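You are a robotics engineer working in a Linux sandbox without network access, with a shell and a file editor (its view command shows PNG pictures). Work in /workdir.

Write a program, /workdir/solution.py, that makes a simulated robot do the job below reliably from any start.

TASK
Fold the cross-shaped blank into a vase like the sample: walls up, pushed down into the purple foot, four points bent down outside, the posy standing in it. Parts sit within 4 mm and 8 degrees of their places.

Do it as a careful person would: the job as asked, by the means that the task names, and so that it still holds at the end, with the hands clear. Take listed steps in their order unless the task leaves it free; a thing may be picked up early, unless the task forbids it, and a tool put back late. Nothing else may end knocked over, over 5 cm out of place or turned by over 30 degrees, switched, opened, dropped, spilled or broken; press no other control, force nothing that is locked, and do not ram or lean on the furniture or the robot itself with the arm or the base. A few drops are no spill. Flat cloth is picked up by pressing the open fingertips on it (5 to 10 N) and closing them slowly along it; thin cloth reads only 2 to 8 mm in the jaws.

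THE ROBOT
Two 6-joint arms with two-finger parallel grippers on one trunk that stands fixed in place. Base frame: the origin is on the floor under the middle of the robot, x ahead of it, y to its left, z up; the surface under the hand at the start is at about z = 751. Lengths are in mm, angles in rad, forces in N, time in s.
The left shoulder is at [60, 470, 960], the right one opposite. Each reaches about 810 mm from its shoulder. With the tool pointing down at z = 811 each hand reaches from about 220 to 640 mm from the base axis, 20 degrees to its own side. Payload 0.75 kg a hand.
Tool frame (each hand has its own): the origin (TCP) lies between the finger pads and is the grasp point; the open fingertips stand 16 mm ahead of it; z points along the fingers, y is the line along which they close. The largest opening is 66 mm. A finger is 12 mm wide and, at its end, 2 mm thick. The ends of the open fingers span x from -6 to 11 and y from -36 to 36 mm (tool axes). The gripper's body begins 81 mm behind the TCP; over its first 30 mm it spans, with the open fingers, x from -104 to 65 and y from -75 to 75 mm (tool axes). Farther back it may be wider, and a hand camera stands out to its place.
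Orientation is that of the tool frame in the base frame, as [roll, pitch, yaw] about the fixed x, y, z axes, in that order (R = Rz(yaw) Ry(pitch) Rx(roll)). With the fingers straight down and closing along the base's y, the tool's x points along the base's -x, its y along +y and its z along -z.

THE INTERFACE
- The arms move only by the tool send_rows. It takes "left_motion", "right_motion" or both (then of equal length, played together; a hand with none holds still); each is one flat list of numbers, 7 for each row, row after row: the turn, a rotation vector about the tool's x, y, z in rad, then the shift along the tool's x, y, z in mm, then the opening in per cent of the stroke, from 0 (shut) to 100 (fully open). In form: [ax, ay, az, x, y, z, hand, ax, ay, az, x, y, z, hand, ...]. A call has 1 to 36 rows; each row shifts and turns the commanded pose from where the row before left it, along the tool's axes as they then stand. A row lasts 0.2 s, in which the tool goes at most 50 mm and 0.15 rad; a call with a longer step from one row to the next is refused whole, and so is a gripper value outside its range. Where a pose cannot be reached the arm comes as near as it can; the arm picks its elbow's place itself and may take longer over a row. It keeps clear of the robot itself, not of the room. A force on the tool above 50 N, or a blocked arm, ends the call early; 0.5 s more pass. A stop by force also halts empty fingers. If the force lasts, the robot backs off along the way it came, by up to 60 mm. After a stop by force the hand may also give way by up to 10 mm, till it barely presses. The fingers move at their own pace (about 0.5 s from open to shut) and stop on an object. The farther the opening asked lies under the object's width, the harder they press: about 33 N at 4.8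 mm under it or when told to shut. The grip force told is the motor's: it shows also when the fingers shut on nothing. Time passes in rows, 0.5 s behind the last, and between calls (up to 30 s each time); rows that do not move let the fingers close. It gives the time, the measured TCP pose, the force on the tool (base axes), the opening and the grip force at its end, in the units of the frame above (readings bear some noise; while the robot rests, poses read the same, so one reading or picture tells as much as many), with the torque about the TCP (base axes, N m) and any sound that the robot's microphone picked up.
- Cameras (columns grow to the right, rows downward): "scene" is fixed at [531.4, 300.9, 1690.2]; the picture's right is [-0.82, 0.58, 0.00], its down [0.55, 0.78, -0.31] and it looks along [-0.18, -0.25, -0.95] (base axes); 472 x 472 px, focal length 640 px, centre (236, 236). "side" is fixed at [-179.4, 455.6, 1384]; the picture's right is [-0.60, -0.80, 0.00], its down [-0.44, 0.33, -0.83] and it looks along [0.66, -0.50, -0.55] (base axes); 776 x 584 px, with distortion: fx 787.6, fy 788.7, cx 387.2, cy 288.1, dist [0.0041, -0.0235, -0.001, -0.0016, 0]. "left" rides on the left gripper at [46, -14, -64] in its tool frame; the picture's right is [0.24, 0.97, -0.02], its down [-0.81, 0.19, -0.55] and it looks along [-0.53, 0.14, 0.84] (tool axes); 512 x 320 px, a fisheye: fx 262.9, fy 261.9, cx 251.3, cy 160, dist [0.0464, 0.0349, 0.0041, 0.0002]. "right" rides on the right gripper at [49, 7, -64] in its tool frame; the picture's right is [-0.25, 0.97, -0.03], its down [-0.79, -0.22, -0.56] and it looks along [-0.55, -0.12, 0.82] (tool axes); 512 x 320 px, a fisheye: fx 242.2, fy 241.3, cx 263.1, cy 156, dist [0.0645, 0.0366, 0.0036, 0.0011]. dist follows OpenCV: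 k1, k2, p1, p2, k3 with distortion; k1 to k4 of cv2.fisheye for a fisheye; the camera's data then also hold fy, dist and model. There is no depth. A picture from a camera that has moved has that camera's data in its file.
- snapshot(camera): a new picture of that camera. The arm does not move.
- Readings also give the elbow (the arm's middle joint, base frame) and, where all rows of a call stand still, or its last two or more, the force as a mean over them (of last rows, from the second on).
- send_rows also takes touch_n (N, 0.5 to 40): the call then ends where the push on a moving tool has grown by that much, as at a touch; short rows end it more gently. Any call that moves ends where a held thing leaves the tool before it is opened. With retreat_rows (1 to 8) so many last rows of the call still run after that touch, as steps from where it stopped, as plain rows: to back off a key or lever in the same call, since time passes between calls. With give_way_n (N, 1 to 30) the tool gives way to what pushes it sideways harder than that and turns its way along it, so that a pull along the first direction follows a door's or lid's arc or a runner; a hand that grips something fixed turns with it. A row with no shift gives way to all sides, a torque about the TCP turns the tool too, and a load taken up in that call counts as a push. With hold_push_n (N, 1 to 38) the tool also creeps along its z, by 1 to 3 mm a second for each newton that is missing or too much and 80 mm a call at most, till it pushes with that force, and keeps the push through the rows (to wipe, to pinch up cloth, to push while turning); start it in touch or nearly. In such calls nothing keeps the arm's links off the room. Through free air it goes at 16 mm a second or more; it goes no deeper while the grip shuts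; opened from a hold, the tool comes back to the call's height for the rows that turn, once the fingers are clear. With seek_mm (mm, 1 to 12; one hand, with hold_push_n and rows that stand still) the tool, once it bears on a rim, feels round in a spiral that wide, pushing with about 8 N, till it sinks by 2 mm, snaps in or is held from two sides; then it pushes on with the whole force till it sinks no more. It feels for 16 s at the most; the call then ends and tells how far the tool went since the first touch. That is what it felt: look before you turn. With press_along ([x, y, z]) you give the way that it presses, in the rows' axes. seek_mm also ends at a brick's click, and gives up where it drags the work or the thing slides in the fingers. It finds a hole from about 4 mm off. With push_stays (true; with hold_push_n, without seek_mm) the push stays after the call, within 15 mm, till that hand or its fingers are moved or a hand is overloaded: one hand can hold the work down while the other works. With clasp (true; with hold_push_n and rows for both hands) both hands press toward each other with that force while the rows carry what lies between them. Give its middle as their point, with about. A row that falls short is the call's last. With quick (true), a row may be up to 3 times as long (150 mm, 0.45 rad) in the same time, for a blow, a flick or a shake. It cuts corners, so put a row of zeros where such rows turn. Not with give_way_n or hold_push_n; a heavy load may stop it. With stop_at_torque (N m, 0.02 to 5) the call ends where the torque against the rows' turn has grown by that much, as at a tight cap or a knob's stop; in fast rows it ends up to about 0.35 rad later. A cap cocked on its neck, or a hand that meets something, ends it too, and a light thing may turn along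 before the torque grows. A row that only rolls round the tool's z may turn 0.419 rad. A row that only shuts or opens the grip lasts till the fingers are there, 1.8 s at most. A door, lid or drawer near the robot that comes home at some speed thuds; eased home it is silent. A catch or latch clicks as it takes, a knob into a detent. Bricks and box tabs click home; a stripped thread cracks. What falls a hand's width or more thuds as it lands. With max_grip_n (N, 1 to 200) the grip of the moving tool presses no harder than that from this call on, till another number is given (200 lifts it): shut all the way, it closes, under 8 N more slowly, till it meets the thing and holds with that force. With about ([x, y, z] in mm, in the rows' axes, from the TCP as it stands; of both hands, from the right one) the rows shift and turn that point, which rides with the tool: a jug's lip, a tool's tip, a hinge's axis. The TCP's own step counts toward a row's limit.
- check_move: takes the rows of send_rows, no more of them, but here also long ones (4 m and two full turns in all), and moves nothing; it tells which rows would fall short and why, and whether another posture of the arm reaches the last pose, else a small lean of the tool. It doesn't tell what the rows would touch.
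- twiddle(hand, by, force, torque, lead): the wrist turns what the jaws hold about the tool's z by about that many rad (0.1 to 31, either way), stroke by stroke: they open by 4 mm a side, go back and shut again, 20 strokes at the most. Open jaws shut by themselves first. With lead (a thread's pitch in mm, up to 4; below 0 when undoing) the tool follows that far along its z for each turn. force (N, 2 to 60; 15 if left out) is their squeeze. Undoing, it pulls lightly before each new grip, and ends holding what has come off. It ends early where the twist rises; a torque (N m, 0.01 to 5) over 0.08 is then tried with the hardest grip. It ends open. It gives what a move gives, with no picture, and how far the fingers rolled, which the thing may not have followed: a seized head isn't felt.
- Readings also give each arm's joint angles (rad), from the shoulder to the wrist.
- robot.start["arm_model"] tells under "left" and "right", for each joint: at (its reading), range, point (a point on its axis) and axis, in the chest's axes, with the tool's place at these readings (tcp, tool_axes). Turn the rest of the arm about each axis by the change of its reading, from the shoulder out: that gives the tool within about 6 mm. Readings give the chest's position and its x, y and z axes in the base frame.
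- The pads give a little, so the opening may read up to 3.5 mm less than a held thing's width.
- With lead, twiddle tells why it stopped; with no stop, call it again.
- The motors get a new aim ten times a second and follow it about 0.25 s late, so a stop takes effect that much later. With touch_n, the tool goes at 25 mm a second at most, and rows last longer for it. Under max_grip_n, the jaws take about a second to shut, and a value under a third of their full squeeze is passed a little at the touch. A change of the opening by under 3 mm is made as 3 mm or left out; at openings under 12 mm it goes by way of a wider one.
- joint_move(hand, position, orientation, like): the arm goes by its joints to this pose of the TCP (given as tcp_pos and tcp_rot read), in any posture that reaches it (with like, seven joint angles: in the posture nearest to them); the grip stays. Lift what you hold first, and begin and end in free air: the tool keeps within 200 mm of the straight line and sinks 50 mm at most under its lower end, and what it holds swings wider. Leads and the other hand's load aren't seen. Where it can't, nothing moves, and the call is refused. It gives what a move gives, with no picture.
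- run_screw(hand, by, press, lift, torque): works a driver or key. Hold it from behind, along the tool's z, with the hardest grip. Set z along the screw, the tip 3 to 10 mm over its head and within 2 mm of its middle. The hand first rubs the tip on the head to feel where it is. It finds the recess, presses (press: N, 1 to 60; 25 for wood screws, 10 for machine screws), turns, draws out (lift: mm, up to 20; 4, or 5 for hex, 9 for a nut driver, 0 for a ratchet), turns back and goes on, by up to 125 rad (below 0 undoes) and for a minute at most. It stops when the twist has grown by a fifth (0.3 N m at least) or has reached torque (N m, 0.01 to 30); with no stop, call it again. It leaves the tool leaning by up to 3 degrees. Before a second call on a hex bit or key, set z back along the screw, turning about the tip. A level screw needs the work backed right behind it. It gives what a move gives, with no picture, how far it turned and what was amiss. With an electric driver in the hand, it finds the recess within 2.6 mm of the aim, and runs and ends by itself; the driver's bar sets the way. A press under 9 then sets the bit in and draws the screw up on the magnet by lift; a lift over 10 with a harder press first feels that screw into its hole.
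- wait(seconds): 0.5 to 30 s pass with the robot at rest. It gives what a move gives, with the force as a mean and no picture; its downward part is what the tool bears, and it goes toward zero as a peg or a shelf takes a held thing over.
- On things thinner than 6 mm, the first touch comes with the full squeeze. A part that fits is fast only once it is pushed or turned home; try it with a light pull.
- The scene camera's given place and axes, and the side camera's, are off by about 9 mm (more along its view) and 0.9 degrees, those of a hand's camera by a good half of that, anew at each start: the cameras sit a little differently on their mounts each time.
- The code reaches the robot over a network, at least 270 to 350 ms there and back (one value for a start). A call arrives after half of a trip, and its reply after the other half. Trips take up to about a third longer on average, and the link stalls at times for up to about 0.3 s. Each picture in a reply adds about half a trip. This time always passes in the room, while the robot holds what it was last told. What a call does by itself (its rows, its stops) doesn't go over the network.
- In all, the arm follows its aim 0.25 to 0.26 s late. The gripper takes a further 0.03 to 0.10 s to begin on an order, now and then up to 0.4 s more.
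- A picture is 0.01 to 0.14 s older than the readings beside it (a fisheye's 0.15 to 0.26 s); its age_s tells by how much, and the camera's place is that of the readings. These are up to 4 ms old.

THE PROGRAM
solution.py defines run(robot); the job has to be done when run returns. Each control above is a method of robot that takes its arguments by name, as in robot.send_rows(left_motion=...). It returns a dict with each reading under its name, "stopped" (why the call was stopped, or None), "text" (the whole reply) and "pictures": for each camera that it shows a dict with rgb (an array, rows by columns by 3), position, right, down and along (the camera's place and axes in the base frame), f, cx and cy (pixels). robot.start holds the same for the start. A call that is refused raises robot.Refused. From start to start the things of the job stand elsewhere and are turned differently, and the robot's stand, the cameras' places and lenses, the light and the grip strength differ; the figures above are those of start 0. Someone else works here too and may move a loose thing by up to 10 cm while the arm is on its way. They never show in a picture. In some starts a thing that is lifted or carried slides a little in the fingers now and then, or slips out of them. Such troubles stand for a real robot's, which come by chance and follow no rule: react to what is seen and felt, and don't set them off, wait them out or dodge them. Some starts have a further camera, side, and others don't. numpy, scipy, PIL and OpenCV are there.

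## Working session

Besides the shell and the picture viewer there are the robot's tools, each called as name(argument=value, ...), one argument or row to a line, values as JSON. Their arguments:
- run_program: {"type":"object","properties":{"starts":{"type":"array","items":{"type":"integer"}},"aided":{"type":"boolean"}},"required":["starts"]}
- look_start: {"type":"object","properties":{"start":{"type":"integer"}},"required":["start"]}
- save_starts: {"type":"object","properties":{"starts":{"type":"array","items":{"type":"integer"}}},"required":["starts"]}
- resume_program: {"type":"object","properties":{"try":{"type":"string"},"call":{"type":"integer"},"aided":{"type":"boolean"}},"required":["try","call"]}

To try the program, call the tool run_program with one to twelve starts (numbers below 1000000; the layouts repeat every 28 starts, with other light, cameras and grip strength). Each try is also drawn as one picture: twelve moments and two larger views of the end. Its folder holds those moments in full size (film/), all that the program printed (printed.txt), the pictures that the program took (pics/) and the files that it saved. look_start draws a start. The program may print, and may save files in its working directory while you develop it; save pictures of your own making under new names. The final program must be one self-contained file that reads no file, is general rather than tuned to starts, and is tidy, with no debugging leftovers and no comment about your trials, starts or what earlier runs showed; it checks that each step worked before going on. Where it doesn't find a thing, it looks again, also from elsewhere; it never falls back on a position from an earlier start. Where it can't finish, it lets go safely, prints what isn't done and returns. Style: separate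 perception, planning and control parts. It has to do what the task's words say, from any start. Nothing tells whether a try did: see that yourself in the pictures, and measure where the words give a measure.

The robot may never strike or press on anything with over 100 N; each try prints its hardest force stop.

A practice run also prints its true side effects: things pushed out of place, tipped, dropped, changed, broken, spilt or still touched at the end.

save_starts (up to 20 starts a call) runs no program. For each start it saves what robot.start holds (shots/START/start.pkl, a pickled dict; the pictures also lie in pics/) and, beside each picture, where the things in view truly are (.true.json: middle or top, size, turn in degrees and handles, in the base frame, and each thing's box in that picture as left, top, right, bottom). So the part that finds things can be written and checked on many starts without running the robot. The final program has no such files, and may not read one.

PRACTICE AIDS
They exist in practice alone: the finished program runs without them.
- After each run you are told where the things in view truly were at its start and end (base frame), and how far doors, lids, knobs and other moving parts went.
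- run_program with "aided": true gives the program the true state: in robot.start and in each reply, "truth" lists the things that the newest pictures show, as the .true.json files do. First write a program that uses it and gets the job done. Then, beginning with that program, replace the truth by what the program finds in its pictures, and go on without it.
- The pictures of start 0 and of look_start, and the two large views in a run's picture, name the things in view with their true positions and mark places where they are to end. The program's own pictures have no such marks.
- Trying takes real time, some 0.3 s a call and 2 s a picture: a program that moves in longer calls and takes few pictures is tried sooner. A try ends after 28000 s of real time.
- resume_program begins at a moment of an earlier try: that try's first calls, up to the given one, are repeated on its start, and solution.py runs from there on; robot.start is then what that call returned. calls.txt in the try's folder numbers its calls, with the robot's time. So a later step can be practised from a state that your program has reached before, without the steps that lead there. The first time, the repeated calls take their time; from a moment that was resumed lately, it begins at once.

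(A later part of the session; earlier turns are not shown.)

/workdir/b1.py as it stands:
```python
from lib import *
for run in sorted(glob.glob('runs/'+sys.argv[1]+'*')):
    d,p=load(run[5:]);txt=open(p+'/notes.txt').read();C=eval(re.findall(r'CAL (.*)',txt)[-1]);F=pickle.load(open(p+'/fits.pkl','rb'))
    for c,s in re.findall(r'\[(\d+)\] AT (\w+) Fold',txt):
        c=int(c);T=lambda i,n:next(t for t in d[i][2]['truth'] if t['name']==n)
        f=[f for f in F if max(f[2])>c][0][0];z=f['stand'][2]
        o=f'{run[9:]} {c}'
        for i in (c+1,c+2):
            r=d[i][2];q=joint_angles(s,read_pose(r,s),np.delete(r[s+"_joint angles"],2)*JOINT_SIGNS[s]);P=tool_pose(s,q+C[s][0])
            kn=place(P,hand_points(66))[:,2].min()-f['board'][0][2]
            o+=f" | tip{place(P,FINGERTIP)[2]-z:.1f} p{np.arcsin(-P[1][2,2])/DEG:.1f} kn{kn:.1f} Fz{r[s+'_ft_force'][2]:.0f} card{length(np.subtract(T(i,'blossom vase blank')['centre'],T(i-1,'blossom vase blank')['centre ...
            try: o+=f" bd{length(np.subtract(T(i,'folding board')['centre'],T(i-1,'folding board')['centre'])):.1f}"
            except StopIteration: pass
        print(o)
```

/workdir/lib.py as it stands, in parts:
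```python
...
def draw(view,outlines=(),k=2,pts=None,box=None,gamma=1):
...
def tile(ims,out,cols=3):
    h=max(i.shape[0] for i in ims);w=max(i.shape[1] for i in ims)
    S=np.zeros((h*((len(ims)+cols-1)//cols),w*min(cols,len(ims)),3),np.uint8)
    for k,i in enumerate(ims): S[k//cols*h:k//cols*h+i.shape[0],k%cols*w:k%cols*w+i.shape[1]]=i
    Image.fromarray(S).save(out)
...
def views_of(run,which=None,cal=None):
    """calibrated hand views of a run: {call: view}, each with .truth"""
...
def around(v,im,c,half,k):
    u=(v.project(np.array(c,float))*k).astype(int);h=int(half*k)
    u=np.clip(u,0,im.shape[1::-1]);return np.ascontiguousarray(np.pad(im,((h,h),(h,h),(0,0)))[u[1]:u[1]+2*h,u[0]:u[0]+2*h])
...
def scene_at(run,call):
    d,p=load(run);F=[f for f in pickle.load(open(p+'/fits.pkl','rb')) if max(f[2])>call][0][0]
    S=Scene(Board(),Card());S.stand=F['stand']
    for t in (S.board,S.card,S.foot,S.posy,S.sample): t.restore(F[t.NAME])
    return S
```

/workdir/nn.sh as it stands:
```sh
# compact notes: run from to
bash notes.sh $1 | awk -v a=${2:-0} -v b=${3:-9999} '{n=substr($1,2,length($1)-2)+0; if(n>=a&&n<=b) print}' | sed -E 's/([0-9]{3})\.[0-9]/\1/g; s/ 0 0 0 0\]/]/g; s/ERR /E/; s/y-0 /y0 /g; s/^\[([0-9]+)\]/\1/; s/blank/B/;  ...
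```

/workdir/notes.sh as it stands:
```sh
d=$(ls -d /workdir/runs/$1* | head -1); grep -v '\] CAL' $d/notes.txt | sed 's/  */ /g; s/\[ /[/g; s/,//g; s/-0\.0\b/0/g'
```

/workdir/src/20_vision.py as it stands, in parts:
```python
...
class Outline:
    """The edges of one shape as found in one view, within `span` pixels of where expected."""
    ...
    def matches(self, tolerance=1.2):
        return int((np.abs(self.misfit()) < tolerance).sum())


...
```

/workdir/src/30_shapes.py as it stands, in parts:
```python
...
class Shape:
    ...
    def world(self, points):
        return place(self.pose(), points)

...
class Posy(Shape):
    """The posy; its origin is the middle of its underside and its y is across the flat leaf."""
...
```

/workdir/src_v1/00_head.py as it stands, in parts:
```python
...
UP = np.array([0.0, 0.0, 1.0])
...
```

run_program(
  starts=[55,30,49,44,37,3],
  aided=true,
)

```text
start 55: the program ran to its end; ended at 1284 s after 444 calls; force stops 0; side effects: posy broken; picture: runs/028_start55/film.png
truly, at the start (base frame, mm): purple vase foot middle [320.0, -67.0, 780.0], turned 4.0 degrees; blossom vase blank middle [381.0, 153.0, 792.0], turned 66.0 degrees; paper posy middle [603.0, -28.0, 782.0], turned 70.0 degrees; sample vase middle [406.0, -244.0, 859.0], turned -95.0 degrees; blossom vase blank back wall middle [323.0, 178.0, 792.0], turned to -0.1 degrees (shut 90.0, open 0.0); blossom vase blank back point middle [280.0, 198.0, 792.0], turned to -0.0 degrees (shut -122.0, open 0.0); folding board middle [374.0, 5.0, 772.0], turned -95.0 degrees; blossom vase blank left wall middle [355.0, 95.0, 792.0], turned to -0.2 degrees (shut 90.0, open 0.0); blossom vase blank left point middle [335.0, 51.0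, 792.0], turned to -0.0 degrees (shut -122.0, open 0.0); blossom vase blank right wall middle [407.0, 210.0, 792.0], turned to -0.1 degrees (shut 90.0, open 0.0); blossom vase blank front wall middle [438.0, 127.0, 792.0], turned to -0.1 degrees (shut 90.0, open 0.0); blossom vase blank right point middle [426.0, 254.0, 792.0], turned to -0.0 degrees (shut -122.0, open 0.0); lilac blossom paper middle [617.0, -166.0, 755.0], its own corners [[662.0, -95.0, 754.0], [645.0, -244.0, 754.0], [644.0, -244.0, 754.0], [662.0, -95.0, 754.0]], 51% lying open; blossom vase blank front point middle [482.0, 107.0, 792.0], turned to -0.0 degrees (shut -122.0, open 0.0); crumpled green paper ball middle [558.0, 110.0, 767.0], turned -80.0 degrees; red paper vase middle [675.0, -12.0, 776.0], turned -97.0 degrees
truly, at the end (base frame, mm): purple vase foot middle [325.0, -68.0, 780.0], turned 1.0 degrees; blossom vase blank middle [324.0, -68.0, 766.0], turned 1.0 degrees; paper posy middle [605.0, -29.0, 782.0], turned 69.0 degrees; wooden plaque middle [458.0, -567.0, 755.0], turned -95.0 degrees; sample vase middle [406.0, -244.0, 859.0], turned -95.0 degrees; bone folder middle [569.0, -472.0, 756.0], turned 9.0 degrees; blossom vase blank front point middle [325.0, -107.0, 837.0], turned to -107.7 degrees (shut -122.0, open 0.0); ink pad lid middle [524.0, -685.0, 769.0], turned to -0.0 degrees (shut 0.0, open 120.0); ink pad middle [526.0, -687.0, 760.0], turned -133.0 degrees
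truly, parts that move: blossom vase blank back wall turns from 90 (shut) to 0 (open) degrees: -0.1 at the start, -1.2 to 105.8 on the way, 88.2 at the end; blossom vase blank back point turns from -122 (shut) to 0 (open) degrees: -0 at the start, -178 to -0 on the way, -107.3 at the end; blossom vase blank left wall turns from 90 (shut) to 0 (open) degrees: -0.2 at the start, -0.6 to 104.4 on the way, 89.7 at the end; blossom vase blank left point turns from -122 (shut) to 0 (open) degrees: -0 at the start, -178 to -0 on the way, -107.3 at the end; blossom vase blank right wall turns from 90 (shut) to 0 (open) degrees: -0.1 at the start, -0.8 to 105.6 on the way, 87.6 at the end; blossom vase blank front wall turns from 90 (shut) to 0 (open) degrees: -0.1 at the start, -1 to 105 on the way, 89 at the end; blossom vase blank right point turns from -122 (shut) to 0 (open) degrees: -0 at the start, -178 to 0.2 on the way, -107.5 at the end; blossom vase blank front point turns from -122 (shut) to 0 (open) degrees: -0 at the start, -178 to -0 on the way, -107.7 at the end
Setback: the fingers missed the posy.
Setback: something was moved.
Setback: the fingers missed the posy.
Setback: something was moved.
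Setback: something was moved.
Setback: something was moved.
Setback: no room could be made.
Setback: no room could be made.
Setback: neither arm has a free way to the posy.
Setback: neither arm has a free way to the posy.
Setback: neither arm has a free way to the posy.
Setback: neither arm has a free way to the posy.
Setback: neither arm has a free way to the posy.
Not done: posy standing in the vase.

start 30: the program ran to its end; ended at 1002 s after 405 calls; force stops 0; side effects: none; picture: runs/028_start30/film.png
truly, at the start (base frame, mm): purple vase foot middle [499.0, -54.0, 786.0], turned 78.0 degrees; blossom vase blank middle [534.0, 181.0, 798.0], turned 67.0 degrees; paper posy middle [487.0, -196.0, 854.0], turned 1.0 degrees; blossom vase blank back point middle [432.0, 224.0, 798.0], turned to -0.0 degrees (shut -122.0, open 0.0); blossom vase blank left point middle [492.0, 79.0, 798.0], turned to -0.0 degrees (shut -122.0, open 0.0); blossom vase blank back wall middle [476.0, 205.0, 798.0], turned to -0.1 degrees (shut 90.0, open 0.0); blossom vase blank left wall middle [510.0, 123.0, 798.0], turned to -0.1 degrees (shut 90.0, open 0.0); folding board middle [542.0, 29.0, 779.0], turned -86.0 degrees; blossom vase blank right wall middle [559.0, 239.0, 798.0], turned to -0.2 degrees (shut 90.0, open 0.0); blossom vase blank front wall middle [593.0, 157.0, 798.0], turned to -0.1 degrees (shut 90.0, open 0.0); blossom vase blank right point middle [577.0, 284.0, 798.0], turned to -0.0 degrees (shut -122.0, open 0.0); blossom vase blank front point middle [637.0, 139.0, 798.0], turned to -0.0 degrees (shut -122.0, open 0.0)
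truly, at the end (base frame, mm): purple vase foot middle [470.0, 274.0, 786.0], turned 89.0 degrees; paper posy middle [472.0, 270.0, 859.0], turned 3.0 degrees; blossom vase blank left point middle [471.0, 314.0, 843.0], turned to -107.5 degrees (shut -122.0, open 0.0); blossom vase blank front point middle [432.0, 275.0, 843.0], turned to -107.4 degrees (shut -122.0, open 0.0); blossom vase blank left wall middle [470.0, 301.0, 809.0], turned to 88.3 degrees (shut 90.0, open 0.0); blossom vase blank front wall middle [443.0, 275.0, 809.0], turned to 89.2 degrees (shut 90.0, open 0.0); blossom vase blank right point middle [469.0, 236.0, 843.0], turned to -107.5 degrees (shut -122.0, open 0.0); blossom vase blank back point middle [510.0, 273.0, 843.0], turned to -107.4 degrees (shut -122.0, open 0.0); blossom vase blank right wall middle [469.0, 247.0, 809.0], turned to 89.0 degrees (shut 90.0, open 0.0); blossom vase blank back wall middle [497.0, 274.0, 809.0], turned to 88.1 degrees (shut 90.0, open 0.0)
truly, parts that move: blossom vase blank back point turns from -122 (shut) to 0 (open) degrees: -0 at the start, -178 to -0 on the way, -107.4 at the end; blossom vase blank left point turns from -122 (shut) to 0 (open) degrees: -0 at the start, -178 to -0 on the way, -107.5 at the end; blossom vase blank back wall turns from 90 (shut) to 0 (open) degrees: -0.1 at the start, -0.1 to 102 on the way, 88.1 at the end; blossom vase blank left wall turns from 90 (shut) to 0 (open) degrees: -0.1 at the start, -1.7 to 104.3 on the way, 88.3 at the end; blossom vase blank right wall turns from 90 (shut) to 0 (open) degrees: -0.2 at the start, -0.2 to 108.4 on the way, 89 at the end; blossom vase blank front wall turns from 90 (shut) to 0 (open) degrees: -0.1 at the start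, -2.2 to 104.1 on the way, 89.2 at the end; blossom vase blank right point turns from -122 (shut) to 0 (open) degrees: -0 at the start, -178 to -0 on the way, -107.5 at the end; blossom vase blank front point turns from -122 (shut) to 0 (open) degrees: -0 at the start, -178 to -0 on the way, -107.4 at the end
Setback: the left arm stopped: out of reach.
The vase is finished.

start 49: the program ran to its end; ended at 1025 s after 439 calls; force stops 0; side effects: none; picture: runs/028_start49/film.png
truly, at the start (base frame, mm): purple vase foot middle [479.0, -75.0, 783.0], turned -132.0 degrees; blossom vase blank middle [390.0, 102.0, 795.0], turned -73.0 degrees; paper posy middle [485.0, 32.0, 851.0], turned 112.0 degrees; blossom vase blank left wall middle [372.0, 162.0, 795.0], turned to -0.2 degrees (shut 90.0, open 0.0); blossom vase blank left point middle [359.0, 208.0, 795.0], turned to -0.0 degrees (shut -122.0, open 0.0); blossom vase blank front wall middle [330.0, 84.0, 795.0], turned to -0.1 degrees (shut 90.0, open 0.0); blossom vase blank front point middle [284.0, 70.0, 795.0], turned to -0.0 degrees (shut -122.0, open 0.0); blossom vase blank back wall middle [451.0, 120.0, 795.0], turned to -0.1 degrees (shut 90.0, open 0.0); blossom vase blank right wall middle [409.0, 42.0, 795.0], turned to -0.2 degrees (shut 90.0, open 0.0); blossom vase blank back point middle [497.0, 134.0, 795.0], turned to -0.0 degrees (shut -122.0, open 0.0); blossom vase blank right point middle [422.0, -4.0, 795.0], turned to -0.0 degrees (shut -122.0, open 0.0); folding board middle [405.0, -48.0, 776.0], turned -86.0 degrees; crumpled green paper ball middle [529.0, 328.0, 770.0], turned -123.0 degrees; wooden plaque middle [595.0, -624.0, 759.0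], turned -66.0 degrees
truly, at the end (base frame, mm): purple vase foot middle [348.0, -182.0, 783.0], turned -103.0 degrees; blossom vase blank middle [348.0, -182.0, 769.0], turned 167.0 degrees; paper posy middle [352.0, -181.0, 856.0], turned 81.0 degrees; blossom vase blank back point middle [339.0, -220.0, 840.0], turned to -107.3 degrees (shut -122.0, open 0.0); blossom vase blank right point middle [311.0, -173.0, 841.0], turned to -107.5 degrees (shut -122.0, open 0.0); blossom vase blank back wall middle [342.0, -208.0, 807.0], turned to 88.7 degrees (shut 90.0, open 0.0); sample vase middle [473.0, -289.0, 862.0], turned -86.0 degrees; blossom vase blank left point middle [387.0, -191.0, 840.0], turned to -107.5 degrees (shut -122.0, open 0.0); crumpled green paper ball middle [529.0, 328.0, 770.0], turned -123.0 degrees; blossom vase blank right wall middle [322.0, -176.0, 807.0], turned to 90.0 degrees (shut 90.0, open 0.0); blossom vase blank left wall middle [375.0, -188.0, 806.0], turned to 87.3 degrees (shut 90.0, open 0.0); red origami paper middle [566.0, 433.0, 757.0], its own corners [[481.0, 496.0, 757.0], [504.0, 348.0, 760.0], [652.0, 370.0, 757.0], [629.0, 518.0, 760.0]], 100% lying open; blossom vase blank front point middle [356.0, -144.0, 840.0], turned to -107.4 degrees (shut -122.0, open 0.0); blossom vase blank front wall middle [354.0, -155.0, 807.0], turned to 88.5 degrees (shut 90.0, open 0.0); green origami paper middle [555.0, 638.0, 757.0], its own corners [[481.0, 713.0, 760.0], [479.0, 563.0, 757.0], [629.0, 562.0, 761.0], [630.0, 712.0, 757.0]], 100% lying open
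truly, parts that move: blossom vase blank left wall turns from 90 (shut) to 0 (open) degrees: -0.2 at the start, -0.2 to 105.5 on the way, 87.3 at the end; blossom vase blank left point turns from -122 (shut) to 0 (open) degrees: -0 at the start, -178 to -0 on the way, -107.5 at the end; blossom vase blank front wall turns from 90 (shut) to 0 (open) degrees: -0.1 at the start, -0.6 to 105.5 on the way, 88.5 at the end; blossom vase blank front point turns from -122 (shut) to 0 (open) degrees: -0 at the start, -178 to -0 on the way, -107.4 at the end; blossom vase blank back wall turns from 90 (shut) to 0 (open) degrees: -0.1 at the start, -0.1 to 107.2 on the way, 88.7 at the end; blossom vase blank right wall turns from 90 (shut) to 0 (open) degrees: -0.2 at the start, -0.7 to 107.1 on the way, 90 at the end; blossom vase blank back point turns from -122 (shut) to 0 (open) degrees: -0 at the start, -178 to -0 on the way, -107.3 at the end; blossom vase blank right point turns from -122 (shut) to 0 (open) degrees: -0 at the start, -178 to 0.7 on the way, -107.5 at the end
Setback: the right arm stopped: stopped in row 11 (right hand): the held thing left the tool; the commanded pose is now the measured one.
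The vase is finished.

start 44: the program ran to its end; ended at 937 s after 363 calls; force stops 0; side effects: none; picture: runs/028_start44/film.png
truly, at the start (base frame, mm): purple vase foot middle [398.0, -156.0, 780.0], turned -13.0 degrees; blossom vase blank middle [348.0, 3.0, 792.0], turned -99.0 degrees; paper posy middle [277.0, -101.0, 847.0], turned 79.0 degrees; blossom vase blank left wall middle [358.0, 65.0, 792.0], turned to -0.2 degrees (shut 90.0, open 0.0); blossom vase blank front wall middle [286.0, 13.0, 792.0], turned to -0.1 degrees (shut 90.0, open 0.0); blossom vase blank left point middle [366.0, 113.0, 792.0], turned to -0.0 degrees (shut -122.0, open 0.0); blossom vase blank back wall middle [410.0, -7.0, 792.0], turned to -0.1 degrees (shut 90.0, open 0.0); blossom vase blank right wall middle [338.0, -59.0, 792.0], turned to -0.2 degrees (shut 90.0, open 0.0); blossom vase blank front point middle [238.0, 21.0, 792.0], turned to -0.0 degrees (shut -122.0, open 0.0); blossom vase blank back point middle [458.0, -15.0, 792.0], turned to -0.0 degrees (shut -122.0, open 0.0); blossom vase blank right point middle [330.0, -107.0, 792.0], turned to -0.0 degrees (shut -122.0, open 0.0); sample vase middle [339.0, -395.0, 859.0], turned -98.0 degrees; crumpled green paper ball middle [522.0, 70.0, 767.0], turned -49.0 degrees; folding board middle [324.0, -145.0, 772.0], turned -98.0 degrees; bone folder middle [550.0, -459.0, 757.0], turned -44.0 degrees; cotton swab middle [626.0, -49.0, 794.0], turned 1.0 degrees
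truly, at the end (base frame, mm): purple vase foot middle [377.0, -181.0, 780.0], turned -3.0 degrees; paper posy middle [383.0, -184.0, 853.0], turned 82.0 degrees; sample vase middle [339.0, -395.0, 859.0], turned -98.0 degrees; blossom vase blank back point middle [375.0, -221.0, 837.0], turned to -107.3 degrees (shut -122.0, open 0.0); blossom vase blank right point middle [337.0, -179.0, 837.0], turned to -107.4 degrees (shut -122.0, open 0.0); wooden plaque middle [431.0, -621.0, 755.0], turned -72.0 degrees; blossom vase blank back wall middle [376.0, -208.0, 803.0], turned to 87.3 degrees (shut 90.0, open 0.0); blossom vase blank left point middle [415.0, -183.0, 837.0], turned to -107.6 degrees (shut -122.0, open 0.0); blossom vase blank right wall middle [350.0, -179.0, 803.0], turned to 88.1 degrees (shut 90.0, open 0.0); bone folder middle [550.0, -459.0, 757.0], turned -44.0 degrees; blossom vase blank left wall middle [404.0, -182.0, 803.0], turned to 89.1 degrees (shut 90.0, open 0.0); blossom vase blank front point middle [379.0, -143.0, 837.0], turned to -107.4 degrees (shut -122.0, open 0.0); blossom vase blank front wall middle [378.0, -155.0, 803.0], turned to 89.9 degrees (shut 90.0, open 0.0); eraser middle [568.0, -627.0, 759.0], turned -58.0 degrees
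truly, parts that move: blossom vase blank left wall turns from 90 (shut) to 0 (open) degrees: -0.2 at the start, -0.6 to 105.1 on the way, 89.1 at the end; blossom vase blank front wall turns from 90 (shut) to 0 (open) degrees: -0.1 at the start, -0.2 to 108 on the way, 89.9 at the end; blossom vase blank left point turns from -122 (shut) to 0 (open) degrees: -0 at the start, -178 to -0 on the way, -107.6 at the end; blossom vase blank back wall turns from 90 (shut) to 0 (open) degrees: -0.1 at the start, -0.4 to 105.1 on the way, 87.3 at the end; blossom vase blank right wall turns from 90 (shut) to 0 (open) degrees: -0.2 at the start, -0.8 to 105.4 on the way, 88.1 at the end; blossom vase blank front point turns from -122 (shut) to 0 (open) degrees: -0 at the start, -178 to -0 on the way, -107.4 at the end; blossom vase blank back point turns from -122 (shut) to 0 (open) degrees: -0 at the start, -178 to -0 on the way, -107.3 at the end; blossom vase blank right point turns from -122 (shut) to 0 (open) degrees: -0 at the start, -178 to -0 on the way, -107.4 at the end
The vase is finished.

start 37: the program ran to its end; ended at 968 s after 392 calls; force stops 0; side effects: none; picture: runs/028_start37/film.png
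truly, at the start (base frame, mm): purple vase foot middle [489.0, -49.0, 767.0], turned -124.0 degrees; blossom vase blank middle [376.0, 147.0, 780.0], turned 100.0 degrees; paper posy middle [328.0, -119.0, 836.0], turned -29.0 degrees; sample vase middle [433.0, -250.0, 847.0], turned -89.0 degrees; blossom vase blank back wall middle [314.0, 136.0, 780.0], turned to -0.1 degrees (shut 90.0, open 0.0); blossom vase blank back point middle [267.0, 128.0, 780.0], turned to -0.0 degrees (shut -122.0, open 0.0); blossom vase blank left wall middle [387.0, 84.0, 780.0], turned to -0.2 degrees (shut 90.0, open 0.0); blossom vase blank right wall middle [366.0, 209.0, 780.0], turned to -0.2 degrees (shut 90.0, open 0.0); blossom vase blank front wall middle [438.0, 157.0, 780.0], turned to -0.1 degrees (shut 90.0, open 0.0); blossom vase blank left point middle [395.0, 37.0, 780.0], turned to -0.0 degrees (shut -122.0, open 0.0); blossom vase blank right point middle [358.0, 256.0, 780.0], turned to -0.0 degrees (shut -122.0, open 0.0); blossom vase blank front point middle [486.0, 165.0, 780.0], turned to -0.0 degrees (shut -122.0, open 0.0); folding board middle [377.0, -6.0, 761.0], turned -89.0 degrees; crumpled green paper ball middle [555.0, 186.0, 755.0], turned -93.0 degrees; bone folder middle [577.0, -343.0, 745.0], turned -19.0 degrees; cotton swab middle [613.0, 103.0, 783.0], turned -75.0 degrees
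truly, at the end (base frame, mm): purple vase foot middle [367.0, -38.0, 768.0], turned -111.0 degrees; blossom vase blank middle [367.0, -38.0, 754.0], turned -21.0 degrees; paper posy middle [362.0, -45.0, 841.0], turned -31.0 degrees; sample vase middle [433.0, -250.0, 847.0], turned -89.0 degrees; wooden plaque middle [527.0, -533.0, 744.0], turned -56.0 degrees; red origami paper middle [576.0, 377.0, 742.0], its own corners [[494.0, 444.0, 742.0], [509.0, 295.0, 745.0], [659.0, 310.0, 742.0], [643.0, 459.0, 745.0]], 100% lying open; bone folder middle [577.0, -343.0, 745.0], turned -19.0 degrees
truly, parts that move: blossom vase blank back wall turns from 90 (shut) to 0 (open) degrees: -0.1 at the start, -0.8 to 104.7 on the way, 89.3 at the end; blossom vase blank back point turns from -122 (shut) to 0 (open) degrees: -0 at the start, -178 to -0 on the way, -107.3 at the end; blossom vase blank left wall turns from 90 (shut) to 0 (open) degrees: -0.2 at the start, -0.8 to 103.2 on the way, 88.3 at the end; blossom vase blank right wall turns from 90 (shut) to 0 (open) degrees: -0.2 at the start, -0.2 to 105.8 on the way, 88.9 at the end; blossom vase blank front wall turns from 90 (shut) to 0 (open) degrees: -0.1 at the start, -0.1 to 105.5 on the way, 88 at the end; blossom vase blank left point turns from -122 (shut) to 0 (open) degrees: -0 at the start, -178 to -0 on the way, -107.4 at the end; blossom vase blank right point turns from -122 (shut) to 0 (open) degrees: -0 at the start, -178 to -0 on the way, -107.4 at the end; blossom vase blank front point turns from -122 (shut) to 0 (open) degrees: -0 at the start, -178 to -0 on the way, -107.4 at the end
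The vase is finished.

start 3: the program ran to its end; ended at 938 s after 387 calls; force stops 0; side effects: none; picture: runs/028_start3/film.png
truly, at the start (base frame, mm): purple vase foot middle [432.0, -56.0, 767.0], turned -73.0 degrees; blossom vase blank middle [366.0, 97.0, 779.0], turned -101.0 degrees; paper posy middle [321.0, -115.0, 834.0], turned -176.0 degrees; blossom vase blank left wall middle [378.0, 158.0, 779.0], turned to -0.2 degrees (shut 90.0, open 0.0); blossom vase blank left point middle [387.0, 206.0, 778.0], turned to -0.0 degrees (shut -122.0, open 0.0); blossom vase blank back wall middle [428.0, 85.0, 779.0], turned to -0.1 degrees (shut 90.0, open 0.0); blossom vase blank front wall middle [304.0, 109.0, 779.0], turned to -0.1 degrees (shut 90.0, open 0.0); blossom vase blank back point middle [475.0, 75.0, 779.0], turned to -0.0 degrees (shut -122.0, open 0.0); blossom vase blank right wall middle [354.0, 35.0, 779.0], turned to -0.2 degrees (shut 90.0, open 0.0); blossom vase blank front point middle [257.0, 118.0, 779.0], turned to -0.0 degrees (shut -122.0, open 0.0); blossom vase blank right point middle [345.0, -12.0, 778.0], turned to -0.0 degrees (shut -122.0, open 0.0); crumpled green paper ball middle [542.0, 159.0, 754.0], turned -103.0 degrees; folding board middle [356.0, -53.0, 759.0], turned -93.0 degrees; sample vase middle [396.0, -300.0, 846.0], turned -93.0 degrees; cotton swab middle [650.0, 21.0, 783.0], turned -72.0 degrees; cotton swab middle [651.0, 26.0, 778.0], turned -97.0 degrees
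truly, at the end (base frame, mm): 
truly, parts that move: blossom vase blank left wall turns from 90 (shut) to 0 (open) degrees: -0.2 at the start, -1.2 to 107.2 on the way, 88.8 at the end; blossom vase blank left point turns from -122 (shut) to 0 (open) degrees: -0 at the start, -178 to -0 on the way, -107.4 at the end; blossom vase blank back wall turns from 90 (shut) to 0 (open) degrees: -0.1 at the start, -0.9 to 105.7 on the way, 88.1 at the end; blossom vase blank front wall turns from 90 (shut) to 0 (open) degrees: -0.1 at the start, -0.5 to 108.4 on the way, 89.1 at the end; blossom vase blank back point turns from -122 (shut) to 0 (open) degrees: -0 at the start, -178 to -0 on the way, -107.4 at the end; blossom vase blank right wall turns from 90 (shut) to 0 (open) degrees: -0.2 at the start, -0.7 to 104.6 on the way, 88.4 at the end; blossom vase blank front point turns from -122 (shut) to 0 (open) degrees: -0 at the start, -178 to -0 on the way, -107.3 at the end; blossom vase blank right point turns from -122 (shut) to 0 (open) degrees: -0 at the start, -178 to -0 on the way, -107.5 at the end
The vase is finished.
```

```bash
cd /workdir && for r in 009 010 011 012 013 014 015 016 017 018 019 020; do echo "== $r: $(wc -l < runs/${r}_start7/notes.txt)"; grep -E "\-1[0-9][0-9]\.[0-9]" runs/${r}_start7/notes.txt | sed -E 's/\| blank.*\| wall/w/' | cut -c1-110 | awk 'NR<=14'; done 2>&1 | head -90
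```

```text
== 009: 25
[31] [355.5 -62.7 759.7  -0.1   0.    0. ] [366.6  89.4 790.6  -0.4  -0.    0. ] [ 408.8 -130.6  760.     0.6 
== 010: 37
== 011: 27
[31] [355.5 -62.8 759.7  -0.1   0.    0. ] [366.6  89.4 790.6  -0.4   0.    0. ] [ 408.7 -130.5  760.     0.6 
[31] go left [ -11.1   36.7   99.8  -61.6   75.3 -134.3] room 0.54 clear 49
== 012: 52
[31] [355.5 -62.8 759.7  -0.1   0.    0. ] [366.6  89.4 790.6  -0.4  -0.    0. ] [ 408.7 -130.5  759.9    0.6 
== 013: 17
[31] [355.5 -62.7 759.7  -0.1   0.    0. ] [366.6  89.4 790.6  -0.4  -0.    0. ] [ 408.7 -130.5  760.     0.6 
== 014: 19
[31] [355.5 -62.7 759.7  -0.1   0.    0. ] [366.6  89.4 790.6  -0.4  -0.    0. ] [ 408.7 -130.5  760.     0.6 
== 015: 55
[31] [355.5 -62.7 759.7  -0.1   0.    0. ] [366.7  89.4 790.6  -0.4  -0.    0. ] [ 408.7 -130.5  760.     0.6 
== 016: 59
[31] [355.4 -62.7 759.7  -0.1   0.    0. ] [366.7  89.4 790.6  -0.4  -0.    0. ] [ 408.7 -130.5  760.     0.6 
[150]  w 89.8 88.1 87.0 89.2 | point -112.8 -22.6 -21.0 -1.3
[152]  w 90.0 88.2 86.9 89.1 | point -132.8 -22.6 -18.2 -1.3
[175]  w 89.1 90.0 88.1 86.9 | point -79.1 -106.4 -19.8 -21.2
[177]  w 89.1 90.0 88.2 87.0 | point -79.1 -129.7 -19.8 -18.7
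== 017: 36
[22]  w 89.9 89.9 87.3 88.5 | point -17.8 -22.8 -19.5 -115.9
[24]  w 89.9 89.9 87.3 87.4 | point -17.8 -22.8 -19.5 -156.7
[26]  w 89.9 89.9 87.3 87.7 | point -17.8 -22.8 -19.5 -162.1
[28] pinch w 90.0 89.5 87.2 88.4 | point -17.8 -22.8 -19.5 -178.0
[30] out w 90.1 89.0 87.2 88.3 | point -17.8 -22.8 -19.5 -101.3
[38]  w 86.8 88.8 89.9 88.4 | point -46.0 -22.8 -32.2 -101.0
[40]  w 87.3 88.9 89.9 88.4 | point -98.0 -22.8 -20.4 -101.0
[42]  w 87.3 88.9 89.9 88.4 | point -101.5 -22.8 -20.4 -101.0
[44]  w 87.4 88.9 89.9 88.4 | point -149.7 -22.8 -20.4 -101.0
[46]  w 87.4 89.0 89.8 88.3 | point -157.0 -22.8 -20.4 -101.0
[48] pinch w 88.8 89.3 89.6 88.1 | point -178.0 -22.8 -20.3 -101.0
[51] out w 89.2 89.4 88.0 87.8 | point -106.5 -22.8 -20.3 -101.0
[68] pinch w 89.1 88.3 88.2 89.2 | point -106.2 -178.0 -20.3 -100.9
[71] out w 89.0 88.9 88.2 88.4 | point -106.2 -107.7 -20.3 -100.9
== 018: 14
[20] pinch w 89.6 88.9 87.6 88.5 | point -17.8 -22.8 -19.5 -178.0
[23] out w 89.6 88.3 87.6 88.9 | point -17.8 -22.8 -19.5 -107.8
[29] again gap 1.7 w 89.6 87.9 87.6 89.3 | point -17.7 -22.8 -19.5 -107.8
[40] again gap 1.7 w 89.3 88.2 87.9 89.0 | point -17.7 -22.7 -19.5 -107.8
[47] again gap 1.7 w 89.3 87.9 87.9 89.4 | point -17.7 -22.7 -19.5 -107.8
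[61] long gap 1.7 w 89.3 87.8 87.9 89.4 | point -17.7 -22.7 -19.5 -107.8
[68] in w 89.4 88.1 87.9 89.2 | point -17.7 -22.7 -19.5 -178.0
[71] depth 10 gap 1.3 w 89.3 88.2 87.9 89.0 | point -17.7 -22.7 -19.5 -107.8
[80] in w 89.2 90.5 87.9 86.6 | point -17.7 -22.7 -19.5 -178.0
[83] depth 5 gap 1.3 w 89.3 90.5 87.9 86.6 | point -17.7 -22.7 -19.5 -107.8
[90] side 15 gap 1.3 w 88.8 88.7 88.5 88.6 | point -17.7 -22.6 -19.5 -107.8
[97] side -15 gap 1.3 w 88.8 88.5 88.4 88.7 | point -17.7 -22.6 -19.5 -107.8
[105] pressed gap 1.3 w 88.9 88.5 88.4 88.8 | point -17.7 -22.6 -19.5 -107.8
== 019: 11
== 020: 48
[128] pinch w 87.5 89.5 89.7 88.6 | point -1.0 -17.6 -1.5 -178.0
[131] out w 87.6 88.7 89.6 88.6 | point -1.0 -17.5 -1.5 -107.7
[143] pinch w 88.9 88.8 89.1 88.4 | point -178.0 -17.5 -18.1 -107.4
[146] out w 89.3 88.8 88.0 88.4 | point -107.6 -17.5 -18.1 -107.4
[164] pinch w 89.0 87.9 88.2 89.5 | point -107.3 -178.0 -18.1 -107.3
[167] out w 89.0 88.4 88.1 88.8 | point -107.3 -107.7 -18.1 -107.3
[175]  w 92.0 88.5 84.7 88.7 | point -107.3 -107.4 -46.6 -107.3
[177]  w 89.9 88.6 87.4 88.7 | point -107.3 -107.4 -98.7 -107.3
[179]  w 89.9 88.6 87.2 88.7 | point -107.3 -107.4 -97.2 -107.3
[181]  w 89.9 88.6 87.4 88.7 | point -107.2 -107.4 -151.9 -107.3
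[183]  w 89.6 88.5 87.6 88.7 | point -107.2 -107.4 -153.1 -107.3
[185] pinch w 90.0 88.4 87.9 88.8 | point -107.2 -107.4 -178.0 -107.3
[188] out w 91.1 88.3 85.8 88.9 | point -107.2 -107.4 -107.6 -107.3
```

```bash
cd /workdir && bash nn.sh 028_start55 0 45 | grep posy; bash nn.sh 028_start55 310 440 | cut -c1-130 | head -30
```

```text
23 #2 0.76 posy [523 -0.7 775] y31 t84.0 E[4.9 11.3 -0.5] y-39 T84
44 cal posy [522 0.2 777] y20 t83.8 E[3.9 12.0 2.5] y-50 T84
313 MOVED posy [524 0.8 773] y17 t84.1 E[5.0 12.7 -1.0] y-52 T84
313 MOVED posy [524 0.8 773] y17 t84.1 E[5.0 12.7 -1.0] y-52 T84
313 #25 LOST 0.43 posy [524 0.8 773] y17 t84.1 E[5.0 12.7 -1.0] y-52 T84
313 SETBACK something was moved
323 #26 0.69 posy [525 2.3 771] y17 t82.9 E[5.5 13.0 -1.0] y-52 T84
328 MOVED posy [525 2.3 771] y17 t82.9 E[5.5 13.0 -1.0] y-52 T84
328 AT left Carry [-54 53 60 41 43 -69]
334 shut 33.4 19.6
334 SETBACK the fingers missed the posy
338 MOVED posy [525 2.3 771] y17 t82.9 E[4.5 13.0 -2.0] y-52 T84
338 #27 LOST 0.45 posy [525 2.3 771] y17 t82.9 E[4.5 13.0 -2.0] y-52 T84
344 #28 0.63 posy [527 3.3 769] y14 t82.3 E[5.6 13.4 -2.7] y-55 T84
350 MOVED posy [527 3.3 769] y14 t82.3 E[5.6 13.4 -2.7] y-55 T84
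350 MOVED posy [527 3.3 769] y14 t82.3 E[5.6 13.4 -2.7] y-55 T84
350 #29 LOST 0.35 posy [527 3.3 769] y14 t82.3 E[5.6 13.4 -2.7] y-55 T84
350 SETBACK something was moved
354 MOVED posy [527 3.3 769] y14 t82.3 E[5.6 13.4 -2.7] y-55 T84
354 #30 0.47 posy [523 -2.4 776] y7 t86.1 E[2.7 9.3 -1.3] y-62 T84
363 #31 0.59 posy [525 0.4 771] y13 t82.7 E[4.5 10.9 -1.6] y-56 T84
369 MOVED posy [525 0.4 771] y13 t82.7 E[4.5 10.9 -1.6] y-56 T84
369 MOVED posy [525 0.4 771] y13 t82.7 E[4.5 10.9 -1.6] y-56 T84
369 #32 LOST 0.38 posy [525 0.4 771] y13 t82.7 E[4.5 10.9 -1.6] y-56 T84
369 SETBACK something was moved
380 #33 0.62 posy [527 3.4 769] y13 t82.2 E[5.6 13.4 -2.8] y-56 T84
387 MOVED posy [527 3.4 769] y13 t82.2 E[5.6 13.4 -2.8] y-56 T84
387 MOVED posy [527 3.4 769] y13 t82.2 E[5.6 13.4 -2.8] y-56 T84
387 #34 LOST 0.36 posy [527 3.4 769] y13 t82.2 E[5.6 13.4 -2.8] y-56 T84
387 SETBACK something was moved
391 MOVED posy [527 3.4 769] y13 t82.2 E[5.6 13.4 -2.8] y-56 T84
391 #35 0.50 posy [524 2.9 777] y5 t85.2 E[3.0 12.2 1.3] y-64 T84
```

```bash
cd /workdir && python tr.py 028_start55 328:337 pF; python - <<'E'
from lib import *
V=views_of('028_start55',list(range(314,329))+list(range(339,345)))
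S=scene_at('028_start55',324)
ims=[]
for i,v in V.items():
    if v.gap is None: continue
    o=Outline(v,S.posy,4);print(i,v.camera.name,len(o.expected),o.matches())
    ims.append(around(v,draw(v,[o],3,S.posy.world(Posy.FLOWERS)),S.posy.world(75*UP),115,3))
tile(ims[:4],'v/a.png',2)
E
```

```text
328 side p[604 -29 781] y69 t84
329 sl10 tip[553 -3 768] g66 F[-11 14 4] p[604 -29 781] y69 t84
330 sl2 tip[551 0 764] g66 F[12 -18 -6] p[604 -29 781] y69 t84
331 sl2 tip[554 -4 772] g66 F[2 -3 -5] p[604 -29 781] y69 t84
332 sl2 tip[552 -2 767] g66 F[11 -16 -7] p[604 -29 781] y69 t84
333 sl2 tip[552 -2 768] g66 F[-10 15 4] p[604 -29 781] y69 t84
334 sl7 tip[553 -3 769] g33 F[-4 4 3] p[605 -29 782] y68 t84
335 sl3 tip[553 -4 770] g48 F[2 -4 2] p[605 -29 782] y69 t84
336 sl11 tip[503 4 833] g48 F[9 -14 -5] p[605 -29 782] y69 t84
320 right 82 73
321 right 82 75
326 left 110 7
341 right 83 59
342 right 83 60
```

View /workdir/v/a.png

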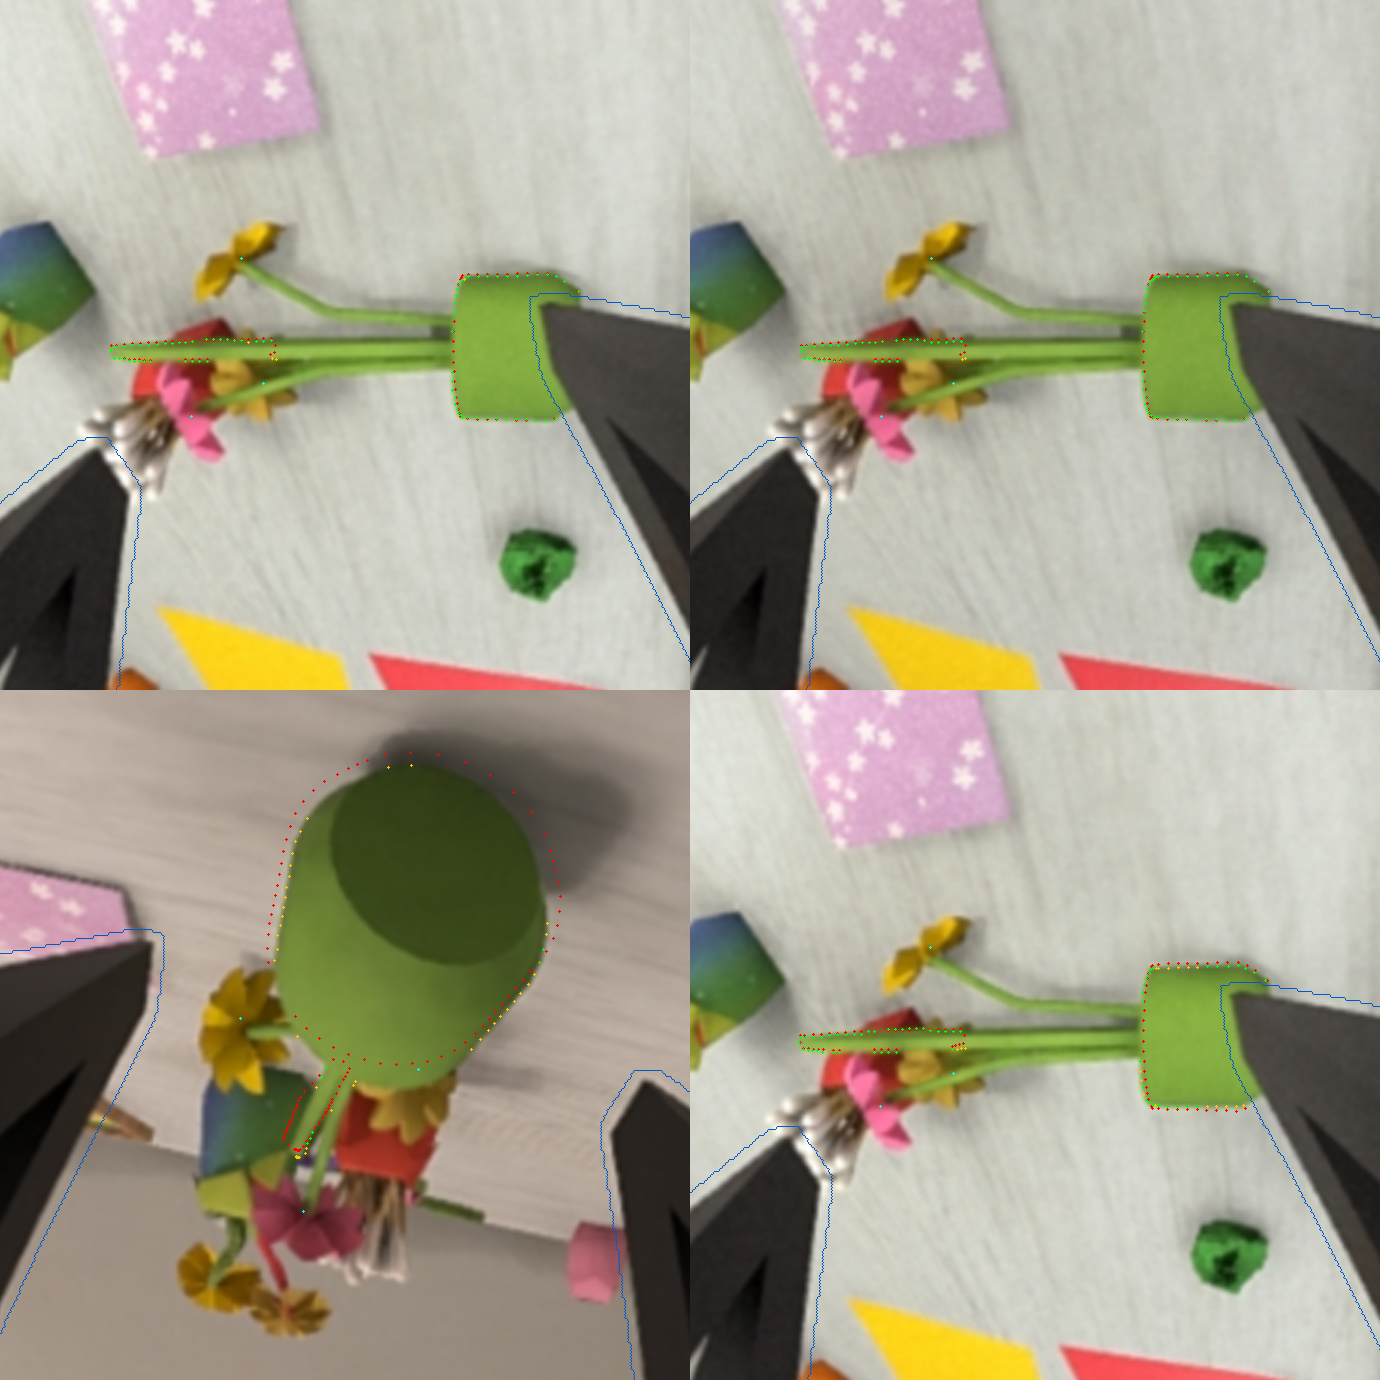

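```bash
cd /workdir && bash nn.sh 028_start55 392 440 | grep -E "shut|AT"; for r in 028_start49 028_start30; do bash nn.sh $r | grep -B3 -A4 SETBACK | cut -c1-150; done; python b1.py 028 | awk '{print $1,$4,$8,$(NF-2),$(NF-1)}' | tr '\n' ';'
```

```text
41 cal posy [484 41.2 766] y113 t0.1 E[3.8 11.0 1.5] y1 T0
51 AT right Carry [43 39 77 12 47 -12]
57 shut 7.3 25.3
58 SETBACK the right arm stopped: stopped in row 11 (right hand): the held thing left the tool; the commanded pose is now the measured one
62 MOVED foot [486 -63.3 766] y-131 t0.3 E[45.8 49.7 2.4] y-14 T0
62 #3 0.96 foot [448 -102 767] y-116 t2.4 E[8.7 10.7 2.6] y1 T0
70 #4 0.98 foot [449 -102 767] y-116 t0.8 E[8.3 10.2 2.8] y1 T0
79 AT right Carry [43 44 63 -2 80 -110]
43 cal B [531 177 800] y-23 t0.2 b[0 0 0 0] E[-2.4 -3.2 2.6] y0 T0 B[0 0 0 0]
43 cal foot [493 -57.6 770] y-193 t0.4 E[-6.0 -3.7 3.3] y-1 T0
43 cal posy [478 -192 770] y-3 t0.2 E[-8.8 -1.3 2.7] y-4 T0
44 SETBACK the left arm stopped: out of reach
55 AT left Fold [-23 15 143 41 -42 74]
57 shut 0.4 20.7
60 #3 0.89 B [531 175 806] y-24 t12.2 b[-1 3 4 -2 -3 0 0 0] E[-3.3 -3.4 1.8] y0 T13 B[0 1 4 -2]
60 refit [51.0 3.0] 0
start3 tip26.5 card3.2 card3.0 t16;start3 tip26.5 card2.0 card8.1 t16;start3 tip25.6 card1.0 card8.2 t14;start3 tip27.9 card1.0 card12.0 t15;start30 tip22.8 card0.0 card2.2 t13;start30 tip26.7 card1.0 card1.0 t15;start30 tip28.4 card1.0 card2.2 t17;start30 tip26.8 card1.4 card2.2 t16;start37 tip26.0 card1.4 card3.0 t15;start37 tip25.7 card1.4 card8.0 t13;start37 tip25.6 card1.0 card5.0 t15;start37 tip26.6 card0.0 card12.0 t16;start44 tip25.6 card1.0 card3.0 t15;start44 tip26.6 card1.4 card8.1 t15;start44 tip26.8 card0.0 card8.2 t16;start44 tip26.1 card0.0 card8.0 t15;start49 tip22.9 card0.0 card2.8 t9;start49 tip26.0 card1.0 card3.0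 t15;start49 tip28.6 card0.0 card5.1 t16;start49 tip27.5 card0.0 card5.1 t15;start55 tip26.1 card0.0 card2.0 t16;start55 tip27.9 card1.0 card3.2 t16;start55 tip26.6 card0.0 card7.0 t16;start55 tip27.2 card0.0 card3.0 t16;
```

```bash
cd /workdir && python tr.py 028_start49 56:60 fx; python tr.py 028_start49 82:90 f; python tr.py 028_start30 44:46 qx;  grep -h refit runs/028*/notes.txt | awk '{printf "%s ", $3}'; echo; for r in runs/028*; do grep -A2 "Press" $r/notes.txt | grep -E "sunk" | tr '\n' ' '; grep -A9 "Press" $r/notes.txt | grep "loc blank" | head -1| cut -c1-150; done; grep -h -A3 "AT .* Carry" runs/02[68]*/notes.txt | grep -B1 "loc foot" | grep -oE "shut.*|t[0-9.]+ ERR" | tr '\n' ' '
```

```text
56 sr2 tip[463 -42 790] g26   f[479 -75 783] y-132 t0
57 sr7 tip[463 -42 790] g7   f[479 -74 784] y-132 t0
58 sr22 tip[404 -95 804] g0 stopped in row 11 (right hand): the held thing left the tool stopped in row 11 (right hand): the held thing left the tool; the commanded pose is now the measured one f[434 -108 783] y-125 t0
59 sr3 tip[403 -95 804] g14   f[441 -113 783] y-117 t0
82 sr2 tip[434 -132 788] g26  f[441 -113 783] y-117 t0
83 sr2 tip[439 -131 795] g26  f[441 -113 783] y-117 t0
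84 sr2 tip[437 -132 789] g26  f[441 -113 783] y-117 t0
85 sr2 tip[435 -131 793] g26  f[441 -113 783] y-117 t0
86 sr7 tip[434 -131 793] g6  f[440 -114 784] y-117 t0
87 sr16 tip[353 -204 804] g6  f[351 -183 795] y-102 t1
88 right f[351 -183 795] y-102 t1
89 scene f[351 -183 795] y-102 t1
44 sl36 tip[506 324 859] g66 q[-16 12 125 -36 1 -52] left hand out of reach approached as far as the arm can: row 30 (row 30: the arm can't take that pose from this posture; short by 6.0 mm and 0.07 rad)
45 sl3 tip[506 324 859] g66 q[-16 12 125 -29 1 -59] 
[49.0, [56.0, [56.0, [57.0, [51.0, [46.0, [49.0, [49.0, [49.0, [53.0, [53.0, [57.0, [51.0, [55.0, [54.0, [54.0, [54.0, [50.0, [51.0, [50.0, [47.0, [49.0, [54.0, [48.0, 
[246] sunk [-3.8, -2.3, -0.5] [261] sunk [-5.9, 3.3, -0.9] [258] sunk [-5.3, -7.0, -1.1] [243] sunk [0.2, -1.5, 3.8] [293] sunk [-3.9, -3.1, -2.4] [187] sunk [-1.8, -0.6, 2.6] 
```

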